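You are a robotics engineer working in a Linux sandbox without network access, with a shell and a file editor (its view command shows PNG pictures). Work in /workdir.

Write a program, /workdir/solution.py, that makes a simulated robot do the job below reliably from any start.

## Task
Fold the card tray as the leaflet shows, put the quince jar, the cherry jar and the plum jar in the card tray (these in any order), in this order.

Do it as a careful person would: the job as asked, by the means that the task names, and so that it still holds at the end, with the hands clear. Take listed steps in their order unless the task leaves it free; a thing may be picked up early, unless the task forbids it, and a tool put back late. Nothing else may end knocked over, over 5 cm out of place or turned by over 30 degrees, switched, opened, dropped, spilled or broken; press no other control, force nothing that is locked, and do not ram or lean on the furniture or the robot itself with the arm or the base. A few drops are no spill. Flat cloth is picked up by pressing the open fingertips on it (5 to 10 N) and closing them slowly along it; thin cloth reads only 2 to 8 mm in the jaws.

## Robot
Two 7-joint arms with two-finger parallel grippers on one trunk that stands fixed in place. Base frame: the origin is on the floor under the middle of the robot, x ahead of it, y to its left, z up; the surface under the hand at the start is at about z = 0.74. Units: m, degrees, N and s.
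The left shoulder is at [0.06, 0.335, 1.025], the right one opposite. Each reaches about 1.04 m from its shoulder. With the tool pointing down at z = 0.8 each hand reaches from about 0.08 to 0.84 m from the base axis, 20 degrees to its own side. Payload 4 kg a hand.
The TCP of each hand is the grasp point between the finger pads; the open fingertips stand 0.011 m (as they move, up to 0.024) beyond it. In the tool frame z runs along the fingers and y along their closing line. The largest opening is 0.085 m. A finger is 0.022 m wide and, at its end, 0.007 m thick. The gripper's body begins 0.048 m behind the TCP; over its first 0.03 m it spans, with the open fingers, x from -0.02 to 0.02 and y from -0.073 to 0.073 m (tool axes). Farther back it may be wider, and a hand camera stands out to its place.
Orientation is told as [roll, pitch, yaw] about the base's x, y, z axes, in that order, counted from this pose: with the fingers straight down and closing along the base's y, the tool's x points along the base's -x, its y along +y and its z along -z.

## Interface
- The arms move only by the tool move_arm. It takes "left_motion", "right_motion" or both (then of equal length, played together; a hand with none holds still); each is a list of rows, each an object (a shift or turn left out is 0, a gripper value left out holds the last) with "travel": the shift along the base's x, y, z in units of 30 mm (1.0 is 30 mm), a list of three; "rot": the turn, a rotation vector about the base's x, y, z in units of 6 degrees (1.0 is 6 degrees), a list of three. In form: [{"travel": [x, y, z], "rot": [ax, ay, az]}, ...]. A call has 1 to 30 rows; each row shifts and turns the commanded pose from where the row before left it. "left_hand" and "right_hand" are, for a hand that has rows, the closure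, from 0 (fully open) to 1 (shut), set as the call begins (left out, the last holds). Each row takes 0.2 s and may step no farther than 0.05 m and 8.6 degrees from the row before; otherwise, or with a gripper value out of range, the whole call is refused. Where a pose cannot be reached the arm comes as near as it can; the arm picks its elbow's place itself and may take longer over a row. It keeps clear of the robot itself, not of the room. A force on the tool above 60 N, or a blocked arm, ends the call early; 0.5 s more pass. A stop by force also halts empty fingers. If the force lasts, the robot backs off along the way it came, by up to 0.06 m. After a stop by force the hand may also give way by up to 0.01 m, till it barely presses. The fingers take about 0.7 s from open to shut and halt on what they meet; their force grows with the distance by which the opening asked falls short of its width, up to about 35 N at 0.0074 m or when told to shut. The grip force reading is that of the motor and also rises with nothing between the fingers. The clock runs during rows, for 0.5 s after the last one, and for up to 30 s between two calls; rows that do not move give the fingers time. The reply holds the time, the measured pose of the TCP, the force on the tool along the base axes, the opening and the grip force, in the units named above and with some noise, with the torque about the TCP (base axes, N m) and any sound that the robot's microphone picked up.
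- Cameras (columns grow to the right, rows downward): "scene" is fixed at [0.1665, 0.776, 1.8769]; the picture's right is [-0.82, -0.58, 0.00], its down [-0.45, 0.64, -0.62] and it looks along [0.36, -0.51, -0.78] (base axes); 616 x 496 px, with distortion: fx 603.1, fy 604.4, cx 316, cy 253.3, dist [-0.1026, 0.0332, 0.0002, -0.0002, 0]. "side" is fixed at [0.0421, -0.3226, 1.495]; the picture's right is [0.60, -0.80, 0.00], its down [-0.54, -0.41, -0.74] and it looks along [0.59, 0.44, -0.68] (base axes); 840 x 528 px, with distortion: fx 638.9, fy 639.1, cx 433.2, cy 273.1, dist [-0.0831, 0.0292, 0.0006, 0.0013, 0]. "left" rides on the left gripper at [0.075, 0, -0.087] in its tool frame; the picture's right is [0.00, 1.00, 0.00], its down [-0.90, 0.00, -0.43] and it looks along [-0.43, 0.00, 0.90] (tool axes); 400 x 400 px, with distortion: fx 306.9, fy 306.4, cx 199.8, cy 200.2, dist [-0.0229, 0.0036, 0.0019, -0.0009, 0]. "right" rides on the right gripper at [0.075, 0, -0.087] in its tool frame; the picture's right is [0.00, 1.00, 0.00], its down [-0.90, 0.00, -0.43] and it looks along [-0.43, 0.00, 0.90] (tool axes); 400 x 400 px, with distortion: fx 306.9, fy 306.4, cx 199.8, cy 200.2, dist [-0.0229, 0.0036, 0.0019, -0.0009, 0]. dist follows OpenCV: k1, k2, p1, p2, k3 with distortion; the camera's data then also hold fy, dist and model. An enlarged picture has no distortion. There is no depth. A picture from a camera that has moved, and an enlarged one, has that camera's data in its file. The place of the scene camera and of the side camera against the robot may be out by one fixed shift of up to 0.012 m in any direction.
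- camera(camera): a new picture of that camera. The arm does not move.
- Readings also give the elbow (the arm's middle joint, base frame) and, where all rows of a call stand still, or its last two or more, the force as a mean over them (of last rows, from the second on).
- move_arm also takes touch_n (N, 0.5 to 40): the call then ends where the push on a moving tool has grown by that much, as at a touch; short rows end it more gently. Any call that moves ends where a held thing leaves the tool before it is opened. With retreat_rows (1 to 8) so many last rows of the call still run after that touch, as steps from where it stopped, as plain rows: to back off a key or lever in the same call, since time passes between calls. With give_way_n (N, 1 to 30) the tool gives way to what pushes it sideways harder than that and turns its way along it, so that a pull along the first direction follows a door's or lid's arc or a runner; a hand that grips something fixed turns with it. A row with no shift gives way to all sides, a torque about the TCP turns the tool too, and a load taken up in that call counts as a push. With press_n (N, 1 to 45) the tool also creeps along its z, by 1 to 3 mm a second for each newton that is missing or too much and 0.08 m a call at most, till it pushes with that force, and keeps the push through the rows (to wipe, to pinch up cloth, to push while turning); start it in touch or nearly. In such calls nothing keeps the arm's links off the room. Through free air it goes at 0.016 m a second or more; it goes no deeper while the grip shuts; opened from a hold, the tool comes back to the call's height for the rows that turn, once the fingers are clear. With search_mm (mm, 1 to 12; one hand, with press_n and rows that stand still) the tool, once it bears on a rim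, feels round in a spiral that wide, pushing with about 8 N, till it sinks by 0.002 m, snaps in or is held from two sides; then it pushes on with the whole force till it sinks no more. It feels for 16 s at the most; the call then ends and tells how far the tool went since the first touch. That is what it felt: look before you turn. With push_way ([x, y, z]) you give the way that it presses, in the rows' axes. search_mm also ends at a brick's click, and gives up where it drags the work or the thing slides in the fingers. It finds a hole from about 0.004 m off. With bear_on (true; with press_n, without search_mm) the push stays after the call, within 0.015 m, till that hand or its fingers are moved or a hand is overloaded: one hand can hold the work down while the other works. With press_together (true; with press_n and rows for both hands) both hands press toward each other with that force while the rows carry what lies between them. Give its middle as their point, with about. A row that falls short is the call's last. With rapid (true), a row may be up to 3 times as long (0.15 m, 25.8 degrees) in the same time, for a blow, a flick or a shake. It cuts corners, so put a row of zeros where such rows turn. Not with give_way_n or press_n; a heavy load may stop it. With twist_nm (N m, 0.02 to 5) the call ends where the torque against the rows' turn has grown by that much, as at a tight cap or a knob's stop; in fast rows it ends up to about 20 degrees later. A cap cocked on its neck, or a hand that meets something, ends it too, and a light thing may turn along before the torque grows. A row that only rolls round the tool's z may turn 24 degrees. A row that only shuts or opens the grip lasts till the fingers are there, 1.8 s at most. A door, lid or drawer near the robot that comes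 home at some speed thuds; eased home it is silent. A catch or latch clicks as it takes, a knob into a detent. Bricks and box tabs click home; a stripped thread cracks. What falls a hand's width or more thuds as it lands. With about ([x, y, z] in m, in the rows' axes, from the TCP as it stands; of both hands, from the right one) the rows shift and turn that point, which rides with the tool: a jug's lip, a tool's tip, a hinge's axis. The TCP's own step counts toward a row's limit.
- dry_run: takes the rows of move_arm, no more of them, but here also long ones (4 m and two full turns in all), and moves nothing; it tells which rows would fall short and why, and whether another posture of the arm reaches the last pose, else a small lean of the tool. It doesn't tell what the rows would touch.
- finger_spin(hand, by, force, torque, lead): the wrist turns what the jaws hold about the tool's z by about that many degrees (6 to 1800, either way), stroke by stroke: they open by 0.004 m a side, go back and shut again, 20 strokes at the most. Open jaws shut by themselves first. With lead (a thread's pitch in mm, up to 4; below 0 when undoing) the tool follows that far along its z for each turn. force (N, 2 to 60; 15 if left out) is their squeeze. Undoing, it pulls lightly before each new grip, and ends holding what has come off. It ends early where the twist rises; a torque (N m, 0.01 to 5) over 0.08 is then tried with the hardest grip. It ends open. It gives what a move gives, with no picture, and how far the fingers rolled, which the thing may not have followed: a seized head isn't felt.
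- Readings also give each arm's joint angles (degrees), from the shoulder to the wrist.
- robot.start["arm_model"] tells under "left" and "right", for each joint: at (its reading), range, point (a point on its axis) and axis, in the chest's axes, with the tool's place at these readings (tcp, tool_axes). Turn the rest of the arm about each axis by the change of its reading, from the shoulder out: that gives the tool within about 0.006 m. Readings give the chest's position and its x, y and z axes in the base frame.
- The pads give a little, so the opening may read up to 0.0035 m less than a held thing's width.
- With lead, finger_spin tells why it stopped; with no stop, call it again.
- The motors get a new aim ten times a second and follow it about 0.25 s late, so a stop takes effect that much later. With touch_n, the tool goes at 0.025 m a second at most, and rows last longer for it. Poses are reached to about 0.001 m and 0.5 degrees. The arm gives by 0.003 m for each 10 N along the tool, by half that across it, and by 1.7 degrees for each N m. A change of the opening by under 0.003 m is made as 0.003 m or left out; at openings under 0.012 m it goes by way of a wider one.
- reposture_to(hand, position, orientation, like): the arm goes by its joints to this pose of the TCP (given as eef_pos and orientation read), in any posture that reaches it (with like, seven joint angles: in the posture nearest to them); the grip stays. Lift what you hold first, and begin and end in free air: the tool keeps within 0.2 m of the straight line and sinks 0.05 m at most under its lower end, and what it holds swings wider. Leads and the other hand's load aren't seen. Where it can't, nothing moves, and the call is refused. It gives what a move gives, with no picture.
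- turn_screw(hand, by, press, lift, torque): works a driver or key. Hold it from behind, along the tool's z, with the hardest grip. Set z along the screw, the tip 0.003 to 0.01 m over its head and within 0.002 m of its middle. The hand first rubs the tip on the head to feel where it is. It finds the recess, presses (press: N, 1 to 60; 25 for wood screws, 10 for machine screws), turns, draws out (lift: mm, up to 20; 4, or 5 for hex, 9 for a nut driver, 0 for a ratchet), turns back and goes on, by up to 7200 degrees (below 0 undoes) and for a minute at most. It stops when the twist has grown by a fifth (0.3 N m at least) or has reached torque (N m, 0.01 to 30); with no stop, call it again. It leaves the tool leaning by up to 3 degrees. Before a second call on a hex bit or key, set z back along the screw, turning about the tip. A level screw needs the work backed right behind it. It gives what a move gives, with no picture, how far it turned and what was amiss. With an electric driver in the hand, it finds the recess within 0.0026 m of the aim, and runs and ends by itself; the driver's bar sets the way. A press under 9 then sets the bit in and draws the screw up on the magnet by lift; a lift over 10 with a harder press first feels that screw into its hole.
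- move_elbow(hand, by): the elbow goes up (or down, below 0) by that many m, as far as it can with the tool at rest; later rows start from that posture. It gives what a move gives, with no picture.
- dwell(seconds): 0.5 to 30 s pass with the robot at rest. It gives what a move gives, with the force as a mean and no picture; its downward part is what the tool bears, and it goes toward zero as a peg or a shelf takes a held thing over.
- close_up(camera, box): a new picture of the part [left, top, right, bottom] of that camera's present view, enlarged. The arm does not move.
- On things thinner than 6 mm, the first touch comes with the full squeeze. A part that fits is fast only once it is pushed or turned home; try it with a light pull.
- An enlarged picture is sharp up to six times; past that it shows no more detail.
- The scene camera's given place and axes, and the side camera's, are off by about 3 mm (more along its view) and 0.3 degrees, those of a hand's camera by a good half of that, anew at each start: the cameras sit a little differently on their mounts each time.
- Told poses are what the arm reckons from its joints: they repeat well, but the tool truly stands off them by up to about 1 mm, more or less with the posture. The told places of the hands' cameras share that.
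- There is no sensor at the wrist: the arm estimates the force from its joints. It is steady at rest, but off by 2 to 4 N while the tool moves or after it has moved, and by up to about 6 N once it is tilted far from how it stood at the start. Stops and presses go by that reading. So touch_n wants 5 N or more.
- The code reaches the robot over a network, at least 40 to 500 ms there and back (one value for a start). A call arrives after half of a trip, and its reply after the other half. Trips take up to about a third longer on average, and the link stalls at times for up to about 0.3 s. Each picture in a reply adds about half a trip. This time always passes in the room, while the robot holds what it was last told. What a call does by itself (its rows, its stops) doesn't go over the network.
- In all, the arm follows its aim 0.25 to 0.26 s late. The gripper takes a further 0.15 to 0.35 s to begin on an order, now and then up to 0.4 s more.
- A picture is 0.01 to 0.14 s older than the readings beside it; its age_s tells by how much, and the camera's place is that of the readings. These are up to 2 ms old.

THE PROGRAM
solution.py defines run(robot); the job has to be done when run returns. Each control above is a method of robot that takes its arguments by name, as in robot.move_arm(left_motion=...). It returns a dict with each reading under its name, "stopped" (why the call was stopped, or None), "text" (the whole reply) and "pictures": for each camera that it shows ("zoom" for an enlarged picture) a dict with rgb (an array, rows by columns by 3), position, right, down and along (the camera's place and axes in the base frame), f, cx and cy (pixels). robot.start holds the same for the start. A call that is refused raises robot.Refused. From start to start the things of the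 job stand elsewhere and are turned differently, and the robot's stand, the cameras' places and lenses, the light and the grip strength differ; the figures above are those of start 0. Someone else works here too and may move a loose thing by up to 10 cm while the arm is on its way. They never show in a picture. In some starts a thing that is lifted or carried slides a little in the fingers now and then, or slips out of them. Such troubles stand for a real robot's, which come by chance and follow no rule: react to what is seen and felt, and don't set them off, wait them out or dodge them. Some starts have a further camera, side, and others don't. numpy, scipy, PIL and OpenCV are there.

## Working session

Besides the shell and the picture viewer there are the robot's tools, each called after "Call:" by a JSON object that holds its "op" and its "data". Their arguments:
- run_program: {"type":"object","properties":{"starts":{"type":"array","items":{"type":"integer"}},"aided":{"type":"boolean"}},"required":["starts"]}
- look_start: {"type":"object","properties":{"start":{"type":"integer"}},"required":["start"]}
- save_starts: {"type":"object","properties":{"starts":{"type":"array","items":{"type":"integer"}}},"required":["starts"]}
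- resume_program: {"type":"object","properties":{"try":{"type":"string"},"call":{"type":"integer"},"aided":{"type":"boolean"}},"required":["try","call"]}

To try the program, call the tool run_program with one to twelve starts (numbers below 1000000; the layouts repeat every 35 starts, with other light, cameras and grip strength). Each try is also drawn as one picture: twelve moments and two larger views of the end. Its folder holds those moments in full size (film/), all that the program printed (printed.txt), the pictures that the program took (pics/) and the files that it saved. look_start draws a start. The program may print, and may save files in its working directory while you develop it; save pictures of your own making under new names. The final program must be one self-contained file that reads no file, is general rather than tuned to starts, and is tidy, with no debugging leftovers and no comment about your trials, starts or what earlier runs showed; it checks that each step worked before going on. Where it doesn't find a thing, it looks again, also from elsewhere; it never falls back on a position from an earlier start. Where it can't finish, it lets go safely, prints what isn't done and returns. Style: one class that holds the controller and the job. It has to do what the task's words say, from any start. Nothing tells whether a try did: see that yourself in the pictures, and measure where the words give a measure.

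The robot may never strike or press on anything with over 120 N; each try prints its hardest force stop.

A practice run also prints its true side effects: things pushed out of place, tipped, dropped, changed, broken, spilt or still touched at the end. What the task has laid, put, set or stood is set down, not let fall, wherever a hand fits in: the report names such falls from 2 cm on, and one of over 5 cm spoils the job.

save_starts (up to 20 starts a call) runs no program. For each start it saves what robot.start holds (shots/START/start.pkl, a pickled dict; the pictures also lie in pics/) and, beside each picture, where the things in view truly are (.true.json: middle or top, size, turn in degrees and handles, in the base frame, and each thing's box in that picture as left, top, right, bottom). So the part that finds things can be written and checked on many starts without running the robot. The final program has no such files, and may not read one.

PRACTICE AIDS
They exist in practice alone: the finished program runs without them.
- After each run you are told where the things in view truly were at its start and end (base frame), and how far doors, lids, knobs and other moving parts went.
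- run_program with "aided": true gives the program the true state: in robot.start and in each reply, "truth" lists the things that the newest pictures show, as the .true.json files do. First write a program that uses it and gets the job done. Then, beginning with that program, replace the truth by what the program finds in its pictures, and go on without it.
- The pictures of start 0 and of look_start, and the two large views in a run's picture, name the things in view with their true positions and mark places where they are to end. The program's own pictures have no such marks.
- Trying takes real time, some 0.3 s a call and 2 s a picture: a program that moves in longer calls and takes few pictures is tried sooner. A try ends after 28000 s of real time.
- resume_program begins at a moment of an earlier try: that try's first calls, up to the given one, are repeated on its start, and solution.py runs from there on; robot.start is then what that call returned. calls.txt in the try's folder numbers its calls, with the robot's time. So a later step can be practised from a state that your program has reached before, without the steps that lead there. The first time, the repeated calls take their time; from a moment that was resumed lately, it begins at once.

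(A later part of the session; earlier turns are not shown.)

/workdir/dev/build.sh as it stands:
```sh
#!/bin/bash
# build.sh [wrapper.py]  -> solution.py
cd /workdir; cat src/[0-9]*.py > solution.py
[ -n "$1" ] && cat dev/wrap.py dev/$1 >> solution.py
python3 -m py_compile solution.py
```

```bash
cd /workdir && cat src/50_jars.py src/60_job.py
```

```text
    # ------------------------------------------------------------------ jars

    def spare_reach(self, hand, tcp, rotation):
        """How much farther the arm could stretch in this pose."""
        shoulder = (np.array(self.robot.start["arm_model"][hand]["point"][1]) + self.reply["chest position"]) * 1000
        wrist = tcp - rotation[:, 2] * (WRIST_TO_TIP - self.finger_length(0))
        return WRIST_REACH - np.linalg.norm(wrist + TABLE_TOP - shoulder, axis=-1)

    def gap_at(self, places, name, side_of):
        """How far these places are from the other jars and from the locked tray's walls.

        Behind a wall, as seen from the place side_of, the gap counts as negative.
        """
        gaps = self.outside(places) * np.sign(self.outside(side_of)) if self.locked else np.full(places.shape[:-1], np.inf)
        for other, there in self.jars.items():
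            if other != name:
                gaps = np.minimum(gaps, np.linalg.norm(places - there, axis=-1) - JAR_RADIUS - 15 * (other in self.fallen))
        return gaps

    def grasp_margin(self, hand, name, tcp, rotation, width=FULL_OPEN):
        """The least room, to things around and to the end of the arm's reach, for taking a jar so."""
        outline = tcp + HAND_OUTLINE @ rotation.T
        low = outline[outline[:, 2] < JAR_HEIGHT + 10, :2]
        return min(self.room_at(outline).min() - 10, self.gap_at(low, name, tcp[:2]).min() - 5 + (FULL_OPEN - width) / 2,
                   self.spare_reach(hand, tcp, rotation), self.spare_reach(hand, tcp - 100 * rotation[:, 2], rotation))

    def choose_grasp(self, hand, name, height=GRIP_HEIGHT, yaws=(60, 90, 30, 10, 120, 150)):
        """The tool's turn for taking a jar: upright if that fits, else leaning toward the robot."""
        tcp, choices = np.r_[self.jars[name], height], []
        for lean in (0, 12, 24, 34):
            for yaw in yaws:
                rotation = turn("z", SIDE[hand] * yaw) @ turn("y", -lean if yaw <= 90 else lean) @ TOOL_DOWN
                choices.append((min(self.grasp_margin(hand, name, tcp, rotation), 10) - 0.05 * lean, rotation))
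        return max(choices, key=lambda choice: choice[0])[1]

    def hand_for(self, place):
        return "left" if place[1] > self.state["y"] / 2 else "right"

    def in_the_way(self, places, margin=0.0):
        """Whether jars at these places would hinder the sliding or the folding of the blank."""
        start, goal = self.frame(), self.frame() if self.blank_placed() else self.work_frame()
        across, along = np.moveaxis(abs(self.in_frame(places, goal)) - margin, -1, 0)
        hinders = ((across < 68) & (along < 405)) | ((across < 200) & (along < 275))
        for frame in np.linspace(start, goal, 12):
            hinders |= self.on_blank(places, frame, JAR_RADIUS + 8 + margin)
            for hand in SIDE:
                hinders |= np.linalg.norm(places - self.notch(hand, frame), axis=-1) < 95 + margin
        return hinders

    def parking_place(self, hand, name):
        """The nearest free and handy place on the table that this jar can go to in a straight line."""
        start, places = self.jars[name], MAP[::4, ::4].reshape(-1, 2)
        tcps = np.c_[places, np.full(len(places), GRIP_HEIGHT + 100)]
        good = (ndimage.binary_erosion(self.bare, np.ones((45, 45)))[::4, ::4].ravel() & ~self.in_the_way(places, 25)
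                & (self.room_at(places) > 85) & (self.spare_reach(hand, tcps, TOOL_DOWN) > 15)
                & (SIDE[hand] * (places[:, 1] - self.state["y"]) > 0))
        places = places[good]
        if not len(places):
            raise RuntimeError(f"there is no free place for the {name} jar")
        ways = start + (places - start) * np.linspace(0, 1, 25)[:, None, None]
        costs = np.linalg.norm(places - start, axis=1) + 150 * self.blocked(name, ways)
        costs += 20 * np.maximum(min(self.room_at(start), 75) - self.room_at(ways).min(0), 0)
        costs += 1000 * (self.gap_at(places, name, places) < 78)
        return places[np.argmin(costs)]

    def blocked(self, name, ways):
        """Whether a jar has to be lifted over something on these ways from its place."""
        gaps = self.gap_at(ways, name, self.jars[name])
        return gaps.min(0) < np.minimum(gaps[0] - 3, 65)

    def near_jar(self, hand, name):
        """Lower the open hand round a jar by stages, looking at each; False if the jar has moved."""
        rotation = self.choose_grasp(hand, name)

        def above(distance):
            return np.r_[self.jars[name], GRIP_HEIGHT] - distance * rotation[:, 2], rotation

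        self.rise(hand, height=130)
        cramped = self.grasp_margin(hand, name, above(0)[0], rotation) < 0
        self.go(hand, above(120), above(90), width=FULL_OPEN, pause=1)
        self.settle(hand)
        expected = self.jars[name]
        if name not in self.note_jars([self.snap(hand)]):
            raise RuntimeError(f"the {name} jar is not where it was")
        if np.linalg.norm(self.jars[name] - expected) > 15:
            return False
        self.go(hand, above(75), above(50), width=NARROW_OPEN if cramped else FULL_OPEN)
        if not self.lid_at(hand, self.jars[name]):
            return False
        if self.go(hand, above(0), step=10, touch=12):
            raise RuntimeError(f"the fingers met something on their way to the {name} jar")
        return self.lid_at(hand, self.jars[name])

    def take_jar(self, hand, name):
        for _ in range(5):
            if self.hand_for(self.jars[name]) != hand:
                raise RuntimeError(f"the {name} jar has been moved over to the other hand's side")
            if self.near_jar(hand, name):
                break
        else:
            raise RuntimeError(f"the {name} jar does not stay in one place")
        self.grip(hand, name, 2 * JAR_RADIUS)

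    def grip(self, hand, name, width):
        self.go(hand, width=0, pause=5)
        if abs(self.opening(hand) - width) > 6:
            raise RuntimeError(f"the fingers have not closed on the {name} jar")
        self.carrying, self.taken_from = hand, self.aim[hand]
        self.loaded_jars.discard(name)

    def carry(self, hand, *waypoints, **options):
        touched = self.go(hand, *waypoints, **{"step": 20, **options})
        if self.opening(hand) < 2 * JAR_RADIUS - 10:
            raise RuntimeError("the jar has slipped out of the fingers")
        return touched

    def set_down(self, hand, height):
        """Lower the jar till it bears, as it should at this height; a touch above that has to be felt twice."""
        position, rotation = self.aim[hand]
        felt = np.inf
        for _ in range(4):
            self.carry(hand, (np.r_[position[:2], height - 8], rotation), step=4, touch=10)
            felt, last = self.pose(hand)[0][2] - height, felt
            if felt < 3 or abs(felt - last) < 3:
                break
        if felt > 30:
            raise RuntimeError("the jar met something on its way down")

    def let_go(self, hand, width=FULL_OPEN):
        self.carrying = None
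        self.go(hand, width=width, pause=4)
        position, rotation = self.aim[hand]
        self.go(hand, (position - 60 * rotation[:, 2], rotation), step=12)
        self.rise(hand)

    def put_back(self, hand):
        """Return the jar in hand to where it was taken from."""
        (position, rotation), (tcp, grasp) = self.aim[hand], self.taken_from
        height = GRIP_HEIGHT + JAR_HEIGHT + 25
        self.carry(hand, (np.r_[position[:2], height], rotation), (np.r_[tcp[:2], height], grasp))
        self.set_down(hand, tcp[2])
        self.let_go(hand)

    def shift_jar(self, hand, name, place, spin=0.0):
        """Carry the jar in hand to this place on the table, no higher than need be, and leave it there."""
        tcp, rotation = self.aim[hand]
        lift = JAR_HEIGHT + 20 if self.blocked(name, np.linspace(self.jars[name], place, 25)) else 22
        self.carry(hand, (tcp + [0, 0, lift], rotation), (np.r_[place, tcp[2] + lift], turn("z", spin) @ rotation))
        self.set_down(hand, tcp[2])
        self.let_go(hand)
        self.jars[name] = place

    def park_jar(self, name):
        """Stand a jar aside, where it is out of the way and easy to take again."""
        hand = self.hand_for(self.jars[name])
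        if hand in self.holds or OTHER[hand] not in self.holds:
            self.stand_by(OTHER[hand])
        self.take_jar(hand, name)
        self.shift_jar(hand, name, self.parking_place(hand, name))
        if name not in self.note_jars([self.snap(hand)]):
            raise RuntimeError(f"the {name} jar does not stand where it was put")

    def study_fallen(self, hand, name):
        """Look at a lying jar from right above to note its middle; returns the bearing of its lid."""
        rotation = turn("z", SIDE[hand] * 135) @ TOOL_DOWN
        self.rise(hand)
        for _ in range(4):
            expected = self.jars[name]
            self.go(hand, (np.r_[expected, 160] - 45 * rotation[:, 0], rotation), width=FULL_OPEN, pause=1)
            view = self.snap(hand)
            if name in self.note_jars([view]):
                raise RuntimeError(f"the {name} jar is standing after all")
            score, heading, self.jars[name] = self.match_fallen(view, expected)
            if score > 0.75 and np.linalg.norm(self.jars[name] - expected) < 10:
                return heading
        raise RuntimeError(f"it is not clear how the {name} jar lies")

    def take_fallen(self, hand, name, tcp, rotation, size=2 * JAR_RADIUS, width=FULL_OPEN):
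        def above(distance):
            return tcp - distance * rotation[:, 2], rotation

        self.go(hand, above(150), above(75), width=width)
        self.settle(hand)
        self.go(hand, above(0), step=8, touch=20)
        if np.linalg.norm(self.pose(hand)[0] - tcp) > 18:
            raise RuntimeError(f"the fingers met something on their way to the {name} jar")
        self.grip(hand, name, size)

    def lay_clear(self, hand, name):
        """Take a lying jar by its sides or its ends, and lay it where it can be swung upright.

        The grasp with more room comes first; if that has failed, the other one.
        """
        place, heading = self.swinging_place(hand, name), self.study_fallen(hand, name)
        grasps = []
        for quarter, size, height, widths in ((0, 2 * JAR_RADIUS, JAR_RADIUS + 4, (FULL_OPEN, NARROW_OPEN)),
                                              (90, JAR_HEIGHT, JAR_RADIUS + 14, (FULL_OPEN,))):
            yaw = (SIDE[hand] * heading + quarter + 8) % 180 - 8
            rotation, choices = self.choose_grasp(hand, name, height, [yaw]), []
            for width in widths:
                for shift in np.linspace(-1, 1, 5) * ((width - size) / 2 - 3):
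                    tcp = np.r_[self.jars[name], height] + shift * rotation[:, 1]
                    merit = min(self.grasp_margin(hand, name, tcp, rotation, width), 8) + 0.1 * (width - size - abs(shift))
                    choices.append((merit, (tcp, rotation, size, width), SIDE[hand] * (90 - quarter - yaw)))
            grasps.append(max(choices, key=lambda choice: choice[0]))
        _, grasp, spin = sorted(grasps, key=lambda choice: -choice[0])[self.tries[name] % 2]
        self.tries[name] += 1
        self.take_fallen(hand, name, *grasp)
        self.shift_jar(hand, name, place, spin)

    def swinging_place(self, hand, name):
        """A place beyond the tray's end with room for the hand to lean far to the left and to the right."""
        places = np.array([(self.table_edge + across, self.state["y"] + SIDE[hand] * along)
                           for across in range(60, 300, 10) for along in (310, 350, 390)])
        strips = places[:, None] + [(x, y) for x in (-60, 0, 60) for y in range(-160, 161, 40)]
        margins = np.minimum(self.gap_at(strips, name, strips) - 15, self.room_at(strips) - 15).min(1)
        for lean in (-45, 45):
            spare = self.spare_reach(hand, np.c_[places, np.full(len(places), 70)], turn("x", lean) @ TOOL_DOWN)
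            margins = np.minimum(margins, np.minimum(spare - 25, 350 - spare))
        if margins.max() < 0:
            raise RuntimeError(f"there is no room to stand the {name} jar up")
        return places[np.argmax(np.minimum(margins, 25) - 0.02 * np.linalg.norm(places - self.jars[name], axis=1))]

    def stand_up(self, name):
        """Lay a fallen jar clear, take it leaning toward its lid, and swing the hand as far the other way."""
        hand = self.hand_for(self.jars[name])
        self.stand_by(OTHER[hand])
        self.lay_clear(hand, name)
        heading = self.study_fallen(hand, name)
        axes = turn("z", heading)
        upright = turn("z", SIDE[hand] * (SIDE[hand] * heading % 180)) @ TOOL_DOWN
        before, after = (axes @ turn("y", lean) @ axes.T @ upright for lean in (45, -45))
        tcp = np.r_[self.jars[name], JAR_RADIUS + 3] + axes[:, 0] * (GRIP_HEIGHT - JAR_HEIGHT / 2 - 4)
        self.take_fallen(hand, name, tcp, before)
        self.carry(hand, (tcp + [0, 0, 38], before), (tcp + [0, 0, 38], after))
        self.set_down(hand, GRIP_HEIGHT - 4)
        self.let_go(hand)
        self.go(hand, self.upright(hand, *tcp[:2], 170, 90))
        if name not in self.note_jars([self.snap(hand)]):
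            raise RuntimeError(f"the {name} jar does not stand where it was put")

    def outside(self, places):
        """How far these places lie outside the folded tray's walls; negative within them."""
        return (abs(self.in_frame(places, self.frame())) - [WALL_CREASE, 118]).max(-1)

    def in_tray(self, name):
        """Whether this jar has been set down in the tray, and was last seen standing there."""
        return name in self.loaded_jars - self.fallen and self.outside(self.jars[name]) < 8 - JAR_RADIUS

    def free_berth(self, name):
        """How far along the tray this jar goes: the jars keep the order in which they stand."""
        alongs = {other: self.in_frame(place, self.frame())[1] for other, place in self.jars.items()}
        berths = [-JAR_PITCH, 0.0, JAR_PITCH]
        for other in filter(self.in_tray, self.jars):
            berths.remove(min(berths, key=lambda berth: abs(berth - alongs[other])))
        waiting = sorted((other for other in self.jars if not self.in_tray(other)), key=alongs.get)
        return berths[waiting.index(name)]

    def load_jar(self, name):
        """Lift a jar over the wall and set it down on the tray's floor.

        A jar that has fallen into the tray, or that only a leaning hand can take, is first stood aside.
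        """
        hand = self.hand_for(self.jars[name])
        if self.outside(self.jars[name]) < 0 or self.choose_grasp(hand, name)[2, 2] > -0.99:
            return self.park_jar(name)
        self.stand_by(OTHER[hand])
        berth = self.free_berth(name)

        def over_berth(height):
            return self.tool(hand, 0, SIDE[hand] * berth, GRIP_HEIGHT + height - self.finger_length(0), yaw=90)

        self.take_jar(hand, name)
        tcp, rotation = self.aim[hand]
        lift = JAR_HEIGHT + 22
        self.carry(hand, (tcp + [0, 0, lift], rotation), over_berth(lift))
        self.set_down(hand, GRIP_HEIGHT + CARD)
        self.let_go(hand, 72)
        self.loaded_jars.add(name)
        self.jars[name] = over_berth(0)[0][:2]
        if name not in self.note_jars([self.snap(hand)]) | self.look(hand):
            raise RuntimeError(f"the {name} jar does not stand where it was put")

    # ------------------------------------------------------------------ the job

    def blank_placed(self):
        if max(self.state["wall", NEAR], self.state["wall", FAR]) > 8:
            return True
        return np.all(abs(self.frame() - self.work_frame()) < [7, 15, 5])

    def place_blank(self):
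        if not self.calibrated:
            self.calibrate()
        if not self.blank_placed():
            self.slide_blank()
            self.stand_by("right")
            self.look("left")

    def raise_walls(self, hand):
        self.hold_floor(OTHER[hand])
        self.look(hand)
        for wall in (FAR, NEAR):
            if self.state["wall", wall] < 62:
                self.raise_wall(hand, wall)
        self.look(hand, {("wall", wall): (0, 100) for wall in (NEAR, FAR)})

    def fold_ears(self, hand):
        self.take_over(hand)
        for wall in (NEAR, FAR):
            if self.state["ear", hand, wall] < 60:
                self.fold_ear(hand, wall)
        self.look(hand, {("ear", hand, wall): (0, 100) for wall in (NEAR, FAR)})

    def take_over(self, hand):
        """Have the other hand hold the floor, and look where that leaves the tray."""
        if OTHER[hand] not in self.holds:
            self.hold_floor(OTHER[hand])
            self.look(hand)

    def lift_end(self, hand):
        self.take_over(hand)
        if self.state["inner", hand] < 14:
            self.curl_flap(hand)
        if self.state["inner", hand] >= 14:
            self.raise_flap(hand)

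    def lock_end(self, hand):
        """Roll one end over its ears and drive its tabs into the floor."""
        helper = OTHER[hand]
        first = helper not in self.locked
        if first:
            self.stand_by(hand)
            self.look(helper)
            self.draw_walls_in(helper)
            self.look(hand, {("wall", wall): (60, 100) for wall in (NEAR, FAR)})
        else:
            if helper not in self.holds:
                self.stand_by(hand)
                self.press_end(helper)
            self.look(hand)
        if self.state["top", hand] + self.state["inner", hand] < 60:
            self.break_top_crease(hand)
        if not self.roll_end(hand):
            raise RuntimeError(f"the {hand} end did not close between the fingers")
        self.look(hand, {("outer", hand): (40, 90)})
        if self.state["outer", hand] < 84:
            raise RuntimeError(f"the {hand} end has sprung open")
        self.press_end(hand)
        if first:
            self.leave_ears(helper)

    def note_locked(self, hand):
        free = self.free_creases()
        self.locked.add(hand)
        self.state.update(dict.fromkeys(set(free) - set(self.free_creases()), 90.0))
        self.clicks = 0

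    def next_step(self):
        """The first thing that is not done yet, as (what it is, method, arguments); None at the end."""
        state = self.state
        if self.lost:
            return "look the table over", self.survey, ()
        if len(self.locked) < 2:
            for name in sorted(self.jars, key=lambda name: -abs(self.jars[name][1] - state["y"])):
                if self.in_the_way(self.jars[name]) and name in self.fallen:
                    return f"stand the {name} jar up", self.stand_up, (name,)
                if self.in_the_way(self.jars[name]):
                    return f"move the {name} jar aside", self.park_jar, (name,)
            if not (self.calibrated and self.blank_placed()):
                return "slide the blank into place", self.place_blank, ()
            for wall, word in ((FAR, "far"), (NEAR, "near")):
                if state["wall", wall] < 9:
                    return f"crease the {word} wall", self.break_wall_crease, ("left", wall)
            if min(state["wall", NEAR], state["wall", FAR]) < 62:
                return "raise the long walls", self.raise_walls, ("left",)
            for hand in ("left", "right"):
                if min(state["ear", hand, NEAR], state["ear", hand, FAR]) < 60:
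                    return f"fold the {hand} ears in", self.fold_ears, (hand,)
            for hand in ("right", "left"):
                if state["outer", hand] < 30:
                    return f"raise the {hand} end wall", self.lift_end, (hand,)
            for hand in ("left", "right"):
                if hand not in self.locked:
                    return f"roll and lock the {hand} end", self.lock_end, (hand,)
        waiting = sorted((name for name in self.jars if not self.in_tray(name)),
                         key=lambda name: (self.outside(self.jars[name]) > 0, name not in self.fallen, abs(self.free_berth(name))))
        steps = [(f"stand the {name} jar up", self.stand_up, (name,)) if name in self.fallen else
                 (f"put the {name} jar in the tray", self.load_jar, (name,)) for name in waiting]
        steps += [(f"find the {name} jar", self.survey, ()) for name in JARS if name not in self.jars]
        return min(steps, key=lambda step: self.tries[step[0]] // 2, default=None)

    def withdraw(self):
        """Get both hands off whatever they touch, the working one first; a jar in hand is set down."""
        hand = self.carrying
        if hand and self.opening(hand) > 2 * JAR_RADIUS - 10:
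            self.attempt("set the jar down", self.put_back, hand)
        self.carrying = None
        for hand in sorted(SIDE, key=lambda hand: hand in self.holds):
            if hand not in self.holds:
                self.settle(hand)
            if 2 < self.opening(hand) < FULL_OPEN - 5 and hand not in self.holds:
                self.attempt("open the fingers", self.go, hand, width=min(self.opening(hand) + 20, FULL_OPEN), pause=4)
            self.attempt("lift a hand", self.rise, hand)
            self.attempt("draw a hand back", self.stand_by, hand)

    def attempt(self, words, method, *arguments, **options):
        try:
            method(*arguments, **options)
        except (RuntimeError, self.robot.Refused) as trouble:
            print(f"Could not {words}: {trouble}")
            return False
        return True

    def run(self):
        while (step := self.next_step()) is not None:
            words, method, arguments = step
            self.tries[words] += 1
            if self.tries[words] > (15 if self.lost else 6):
                print("Not done, nor anything after it:", words)
                break
            if not self.attempt(words, method, *arguments):
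                self.withdraw()
                self.lost = True
            if method == self.lock_end and self.clicks >= 2:
                self.note_locked(*arguments)
        self.withdraw()


def run(robot):
    TrayJob(robot).run()
```

```bash
cd /workdir && for s in 8 9 10 11 12 13; do echo "== $s"; ls runs/064_start$s | tr '\n' ' '; echo; cat runs/064_start$s/printed.txt | head -5; tail -3 runs/064_start$s/calls.txt | cut -c1-150; done; cat dev/drops.py; cat dev/wrap.py; cat dev/full.py; cat dev/res.sh
```

```text
== 8
calls.txt film film.png fits.pkl log.txt pics printed.txt solution.py state.pkl 
401 913.7 s camera
402 915.1 s move_arm
403 916.5 s move_arm
== 9
calls.txt film film.png fits.pkl log.txt pics printed.txt solution.py state.pkl 
385 918.2 s camera
386 919.8 s move_arm
387 921.3 s move_arm
== 10
calls.txt film film.png fits.pkl log.txt pics printed.txt solution.py state.pkl 
376 815.3 s camera
377 816.5 s move_arm
378 817.9 s move_arm
== 11
calls.txt film film.png fits.pkl log.txt pics printed.txt solution.py state.pkl 
401 845.7 s camera
402 846.9 s move_arm
403 848.9 s move_arm
== 12
calls.txt film film.png fits.pkl log.txt pics printed.txt solution.py state.pkl 
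411 832.9 s camera
412 833.9 s move_arm
413 835.1 s move_arm
== 13
calls.txt film film.png fits.pkl log.txt pics printed.txt solution.py state.pkl 
387 813.1 s camera
388 814.3 s move_arm
389 815.6 s move_arm
class Dropper(DevJob):
    """practice only: lets jars fall at chosen places to exercise the recovery"""
    def load_jar(s,name):
        if not s.plan or name in s.dropped or s.fallen: return DevJob.load_jar(s,name)
        across,along,height,tilt,yaw=s.plan.pop(0); s.dropped.add(name)
        hand=s.hand_for(s.jars[name]); s.stand_by(OTHER[hand]); berth=s.free_berth(name); s.take_jar(hand,name)
        p,R=s.aim[hand]; q,R1=s.tool(hand,across,SIDE[hand]*(berth+along),GRIP_HEIGHT+94-24.7,yaw=yaw)
        R2=R1@turn('y',-tilt)
        s.carry(hand,(p+[0,0,94],R),(q,R1),(q,R2),(q+[0,0,height-94],R2))
        s.carrying=None; s.go(hand,width=75,pause=3); s.carrying=hand; s.go(hand,(s.aim[hand][0]+[0,0,40],R2)); s.carrying=None
        raise RuntimeError('practice drop')
def run(robot):
    j=Dropper(robot); n,d=SAVED; j.__dict__.update(d); j.note(robot.start); j.robot.n=n
    j.state.update({k:90.0 for k in ORDER}); j.plan=list(PLAN); j.dropped=set(); j.run()


# ======================= practice wrapper
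import pickle, time, sys
np.set_printoptions(precision=1, suppress=True, linewidth=250)
def log(*a):
    with open('log.txt','a') as f: print(*a,file=f)
ORDER=[('wall',-1),('wall',1),('ear','left',-1),('ear','left',1),('ear','right',-1),('ear','right',1),('outer','left'),('top','left'),('inner','left'),('outer','right'),('top','right'),('inner','right')]
ABB=dict(zip(ORDER,'NW FW LNE LFE RNE RFE LO LT LI RO RT RI'.split()))
class Spy:
    def __init__(s,robot,job): s._r=robot; s._j=job; s.start=robot.start; s.Refused=robot.Refused; s.n=0
    def __getattr__(s,k):
        f=getattr(s._r,k)
        def g(**a):
            r=f(**a); s.n+=1; s._j.note(r)
            if k=='camera': s._j.shots.append((a['camera'],dict(r['pictures'][a['camera']])))
            return r
        return g
class DevJob(TrayJob):
    def __init__(s,robot):
        s.doing=''; s.T={}; s.fresh=set(); s.shots=[]; s.t0=time.time()
        TrayJob.__init__(s,Spy(robot,s)); s.note(robot.start)
    def note(s,r):
        t=r.get('truth')
        if t:
            if isinstance(t,dict): t=t['things']
            for x in t:
                o=s.T.get(x['name'])
                if o and (x['name'].endswith('jar') or x['name']=='card tray') and not s.carrying and 'slide' not in s.doing and np.linalg.norm(np.subtract(o['centre'],x['centre'])[:2])>0.02: log('MOVED',s.robot.n,x['name'],o['centre'],x['centre'],o['yaw'],x['yaw'])
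            s.fresh={x['name'] for x in t}; s.T.update({x['name']:x for x in t})
    def truth(s):
        T=s.T
        if 'card tray' not in T: return {}
        t=T['card tray']; flip=t['yaw']>0
        o={'x':t['centre'][0]*1000,'y':t['centre'][1]*1000,'yaw':t['yaw']%180-90,'z':t['centre'][2]*1000-740,'tilt':t['tilt']}
        W={-1:'back' if flip else 'front',1:'front' if flip else 'back'}; H={h:OTHER[h] if flip else h for h in SIDE}
        for k in ORDER:
            n='card tray '+(f'{W[k[1]]} wall' if k[0]=='wall' else f'{H[k[1]]} {W[k[2]]} ear' if k[0]=='ear' else H[k[1]]+{'outer':' outer wall','top':' wall top','inner':' inner wall'}[k[0]])
            if n in T: o[k]=T[n]['now']; o['fresh',k]=n in s.fresh
        for j in JARS:
            if j+' jar' in T: o[j]=np.array(T[j+' jar']['centre'])*1000-TABLE_TOP; o['tilt',j]=T[j+' jar']['tilt']
        return o
    def tline(s):
        t=s.truth()
        if not t: return ''
        return ' '.join(f"{ABB[k]}={t[k]:.0f}"+('' if t['fresh',k] else '?') for k in ORDER if k in t and abs(t[k])>1)+f" |{t['x']-s.state['x']:.0f},{t['y']-s.state['y']:.0f},{t['z']:.0f} a{t['yaw']-s.state['yaw']:.0f}"+(f" t{t['tilt']}" if t['tilt'] else '')+''.join(f" {j[0]}z{t[j][2]-36:.0f}t{t['tilt',j]}" for j in JARS if j in t and (t[j][2]>42 or t['tilt',j]))
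    def send(s,routes,widths,touch):
        f=sys._getframe(1)
        while f.f_code.co_name in('send','move','go','carry','follow'): f=f.f_back
        s.doing=f.f_code.co_name
        try: return TrayJob.send(s,routes,widths,touch)
        finally:
            r=s.reply; F=turn('z',s.state['yaw']); o=f"[{s.robot.n}] {f.f_code.co_name} "
            for h in routes:
                tip=(s.fingertip(h)-[s.state['x'],s.state['y'],0])@F
                o+=f"{h[0].upper()}({tip[0]:.0f},{tip[1]:.0f},{tip[2]:.1f}) F({','.join('%.0f'%x for x in s.force(h)@F)}) "+(f"w{s.opening(h):.0f} " if s.opening(h)>1.5 else '')
            extra=[l for l in r['text'].split('\n') if not l.startswith(('left_','right_','time_s','chest','left joints','right joints','stopped in'))]
            log(o,s.tline(),(r['stopped'] or '').split(';')[0].replace('the force on the tool changed by as much as was asked','touch').replace('the held thing left the tool','LEFT').replace('stopped in ',''),*extra)
    def fit_tray(s,views,changed=None):
        before=dict(s.state); t=time.time(); ok=TrayJob.fit_tray(s,views,changed); T=s.truth()
        with open('fits.pkl','ab') as f: pickle.dump((s.robot.n,s.shots[-len(views):],{**before,'JARS':dict(s.jars)},changed,T,dict(s.state)),f)
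        o=f"FIT {ok} mis{s.misfit([s.without_jars(v) for v in views]):.4f} {time.time()-t:.1f}s {s.frame()} "
        if T: o+=f"err({s.state['x']-T['x']:.1f},{s.state['y']-T['y']:.1f},{s.state['yaw']-T['yaw']:.1f}) "
        log(o+' '.join(f"{ABB[k]}={s.state[k]:.0f}"+(f"/{T[k]:.0f}" if k in T and abs(T[k]-s.state[k])>2.5 else '') for k in ORDER if abs(s.state[k])>1 or abs(T.get(k,0))>2.5))
        return ok
    def spot_jar(s,name,views):
        p=TrayJob.spot_jar(s,name,views); T=s.truth()
        if p is not None and name in T and np.linalg.norm(p-T[name][:2])>(4 if len(views)==1 else 10): log('JARERR',len(views),name,p,T[name])
        return p
    def next_step(s):
        st=TrayJob.next_step(s); T=s.truth()
        with open('state.pkl','ab') as f: pickle.dump((s.robot.n,st and st[0],{k:v for k,v in s.__dict__.items() if k in KEEP}),f)
        log('STEP',s.robot.n,f"t={s.reply['time_s']:.0f}/{time.time()-s.t0:.0f}",st and st[0],'edge',s.table_edge,' '.join(f"{j[0]}{p}".replace('. ',' ') for j,p in s.jars.items()),*[f'{j} TILT {T["tilt",j]}' for j in JARS if T.get(('tilt',j))])
        return st
    def attempt(s,words,method,*a,**k):
        try: method(*a,**k)
        except (RuntimeError,s.robot.Refused) as e:
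            log('FAIL',s.robot.n,words,e); print('Could not',words,e); return False
        return True
    def calibrate(s):
        TrayJob.calibrate(s); T=s.truth()
        log('CAL',*[np.round([s.state['mount',h,i]*(10 if i>2 else 1) for i in range(6)],1) for h in SIDE],T and (round(s.state['x']-T['x'],1),round(s.state['y']-T['y'],1)))
KEEP='fallen loaded_jars tries held_at taken_from clicks aim holds table_colour state jars locked lost calibrated table_edge clearance bare carrying T'.split()
def resumed(robot):
    j=DevJob(robot); n,d=SAVED
    j.__dict__.update(d); j.note(robot.start); j.robot.n=n
    return j
def run(robot):
    DevJob(robot).run()
#!/bin/bash
# res.sh RUN CALL [wrapper] -> solution.py resuming from the state saved at that STEP
cd /workdir; dev/build.sh ${3:-resume.py}; D=$(ls -d runs/$1*|head -1)
python3 - "$D" "$2" <<'P'
import sys,pickle,base64,zlib
f=open(sys.argv[1]+'/state.pkl','rb')
while True:
    n,st,d=pickle.load(f)
    if n==int(sys.argv[2]): break
print('resume at',n,st)
open('solution.py','a').write(f"\nimport base64,zlib\nSAVED=pickle.loads(zlib.decompress(base64.b64decode({base64.b64encode(zlib.compress(pickle.dumps((n,d)))) !r})))\n")
P
```

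```bash
cd /workdir && dev/build.sh && (python3 -m pyflakes solution.py || true) && wc solution.py && grep -nE "truth|open\(|pickle|start[0-9]" solution.py; awk 'length>130' solution.py | wc -l
```

```text
 1339  8379 72881 solution.py
1
python3.13: No module named pyflakes
```

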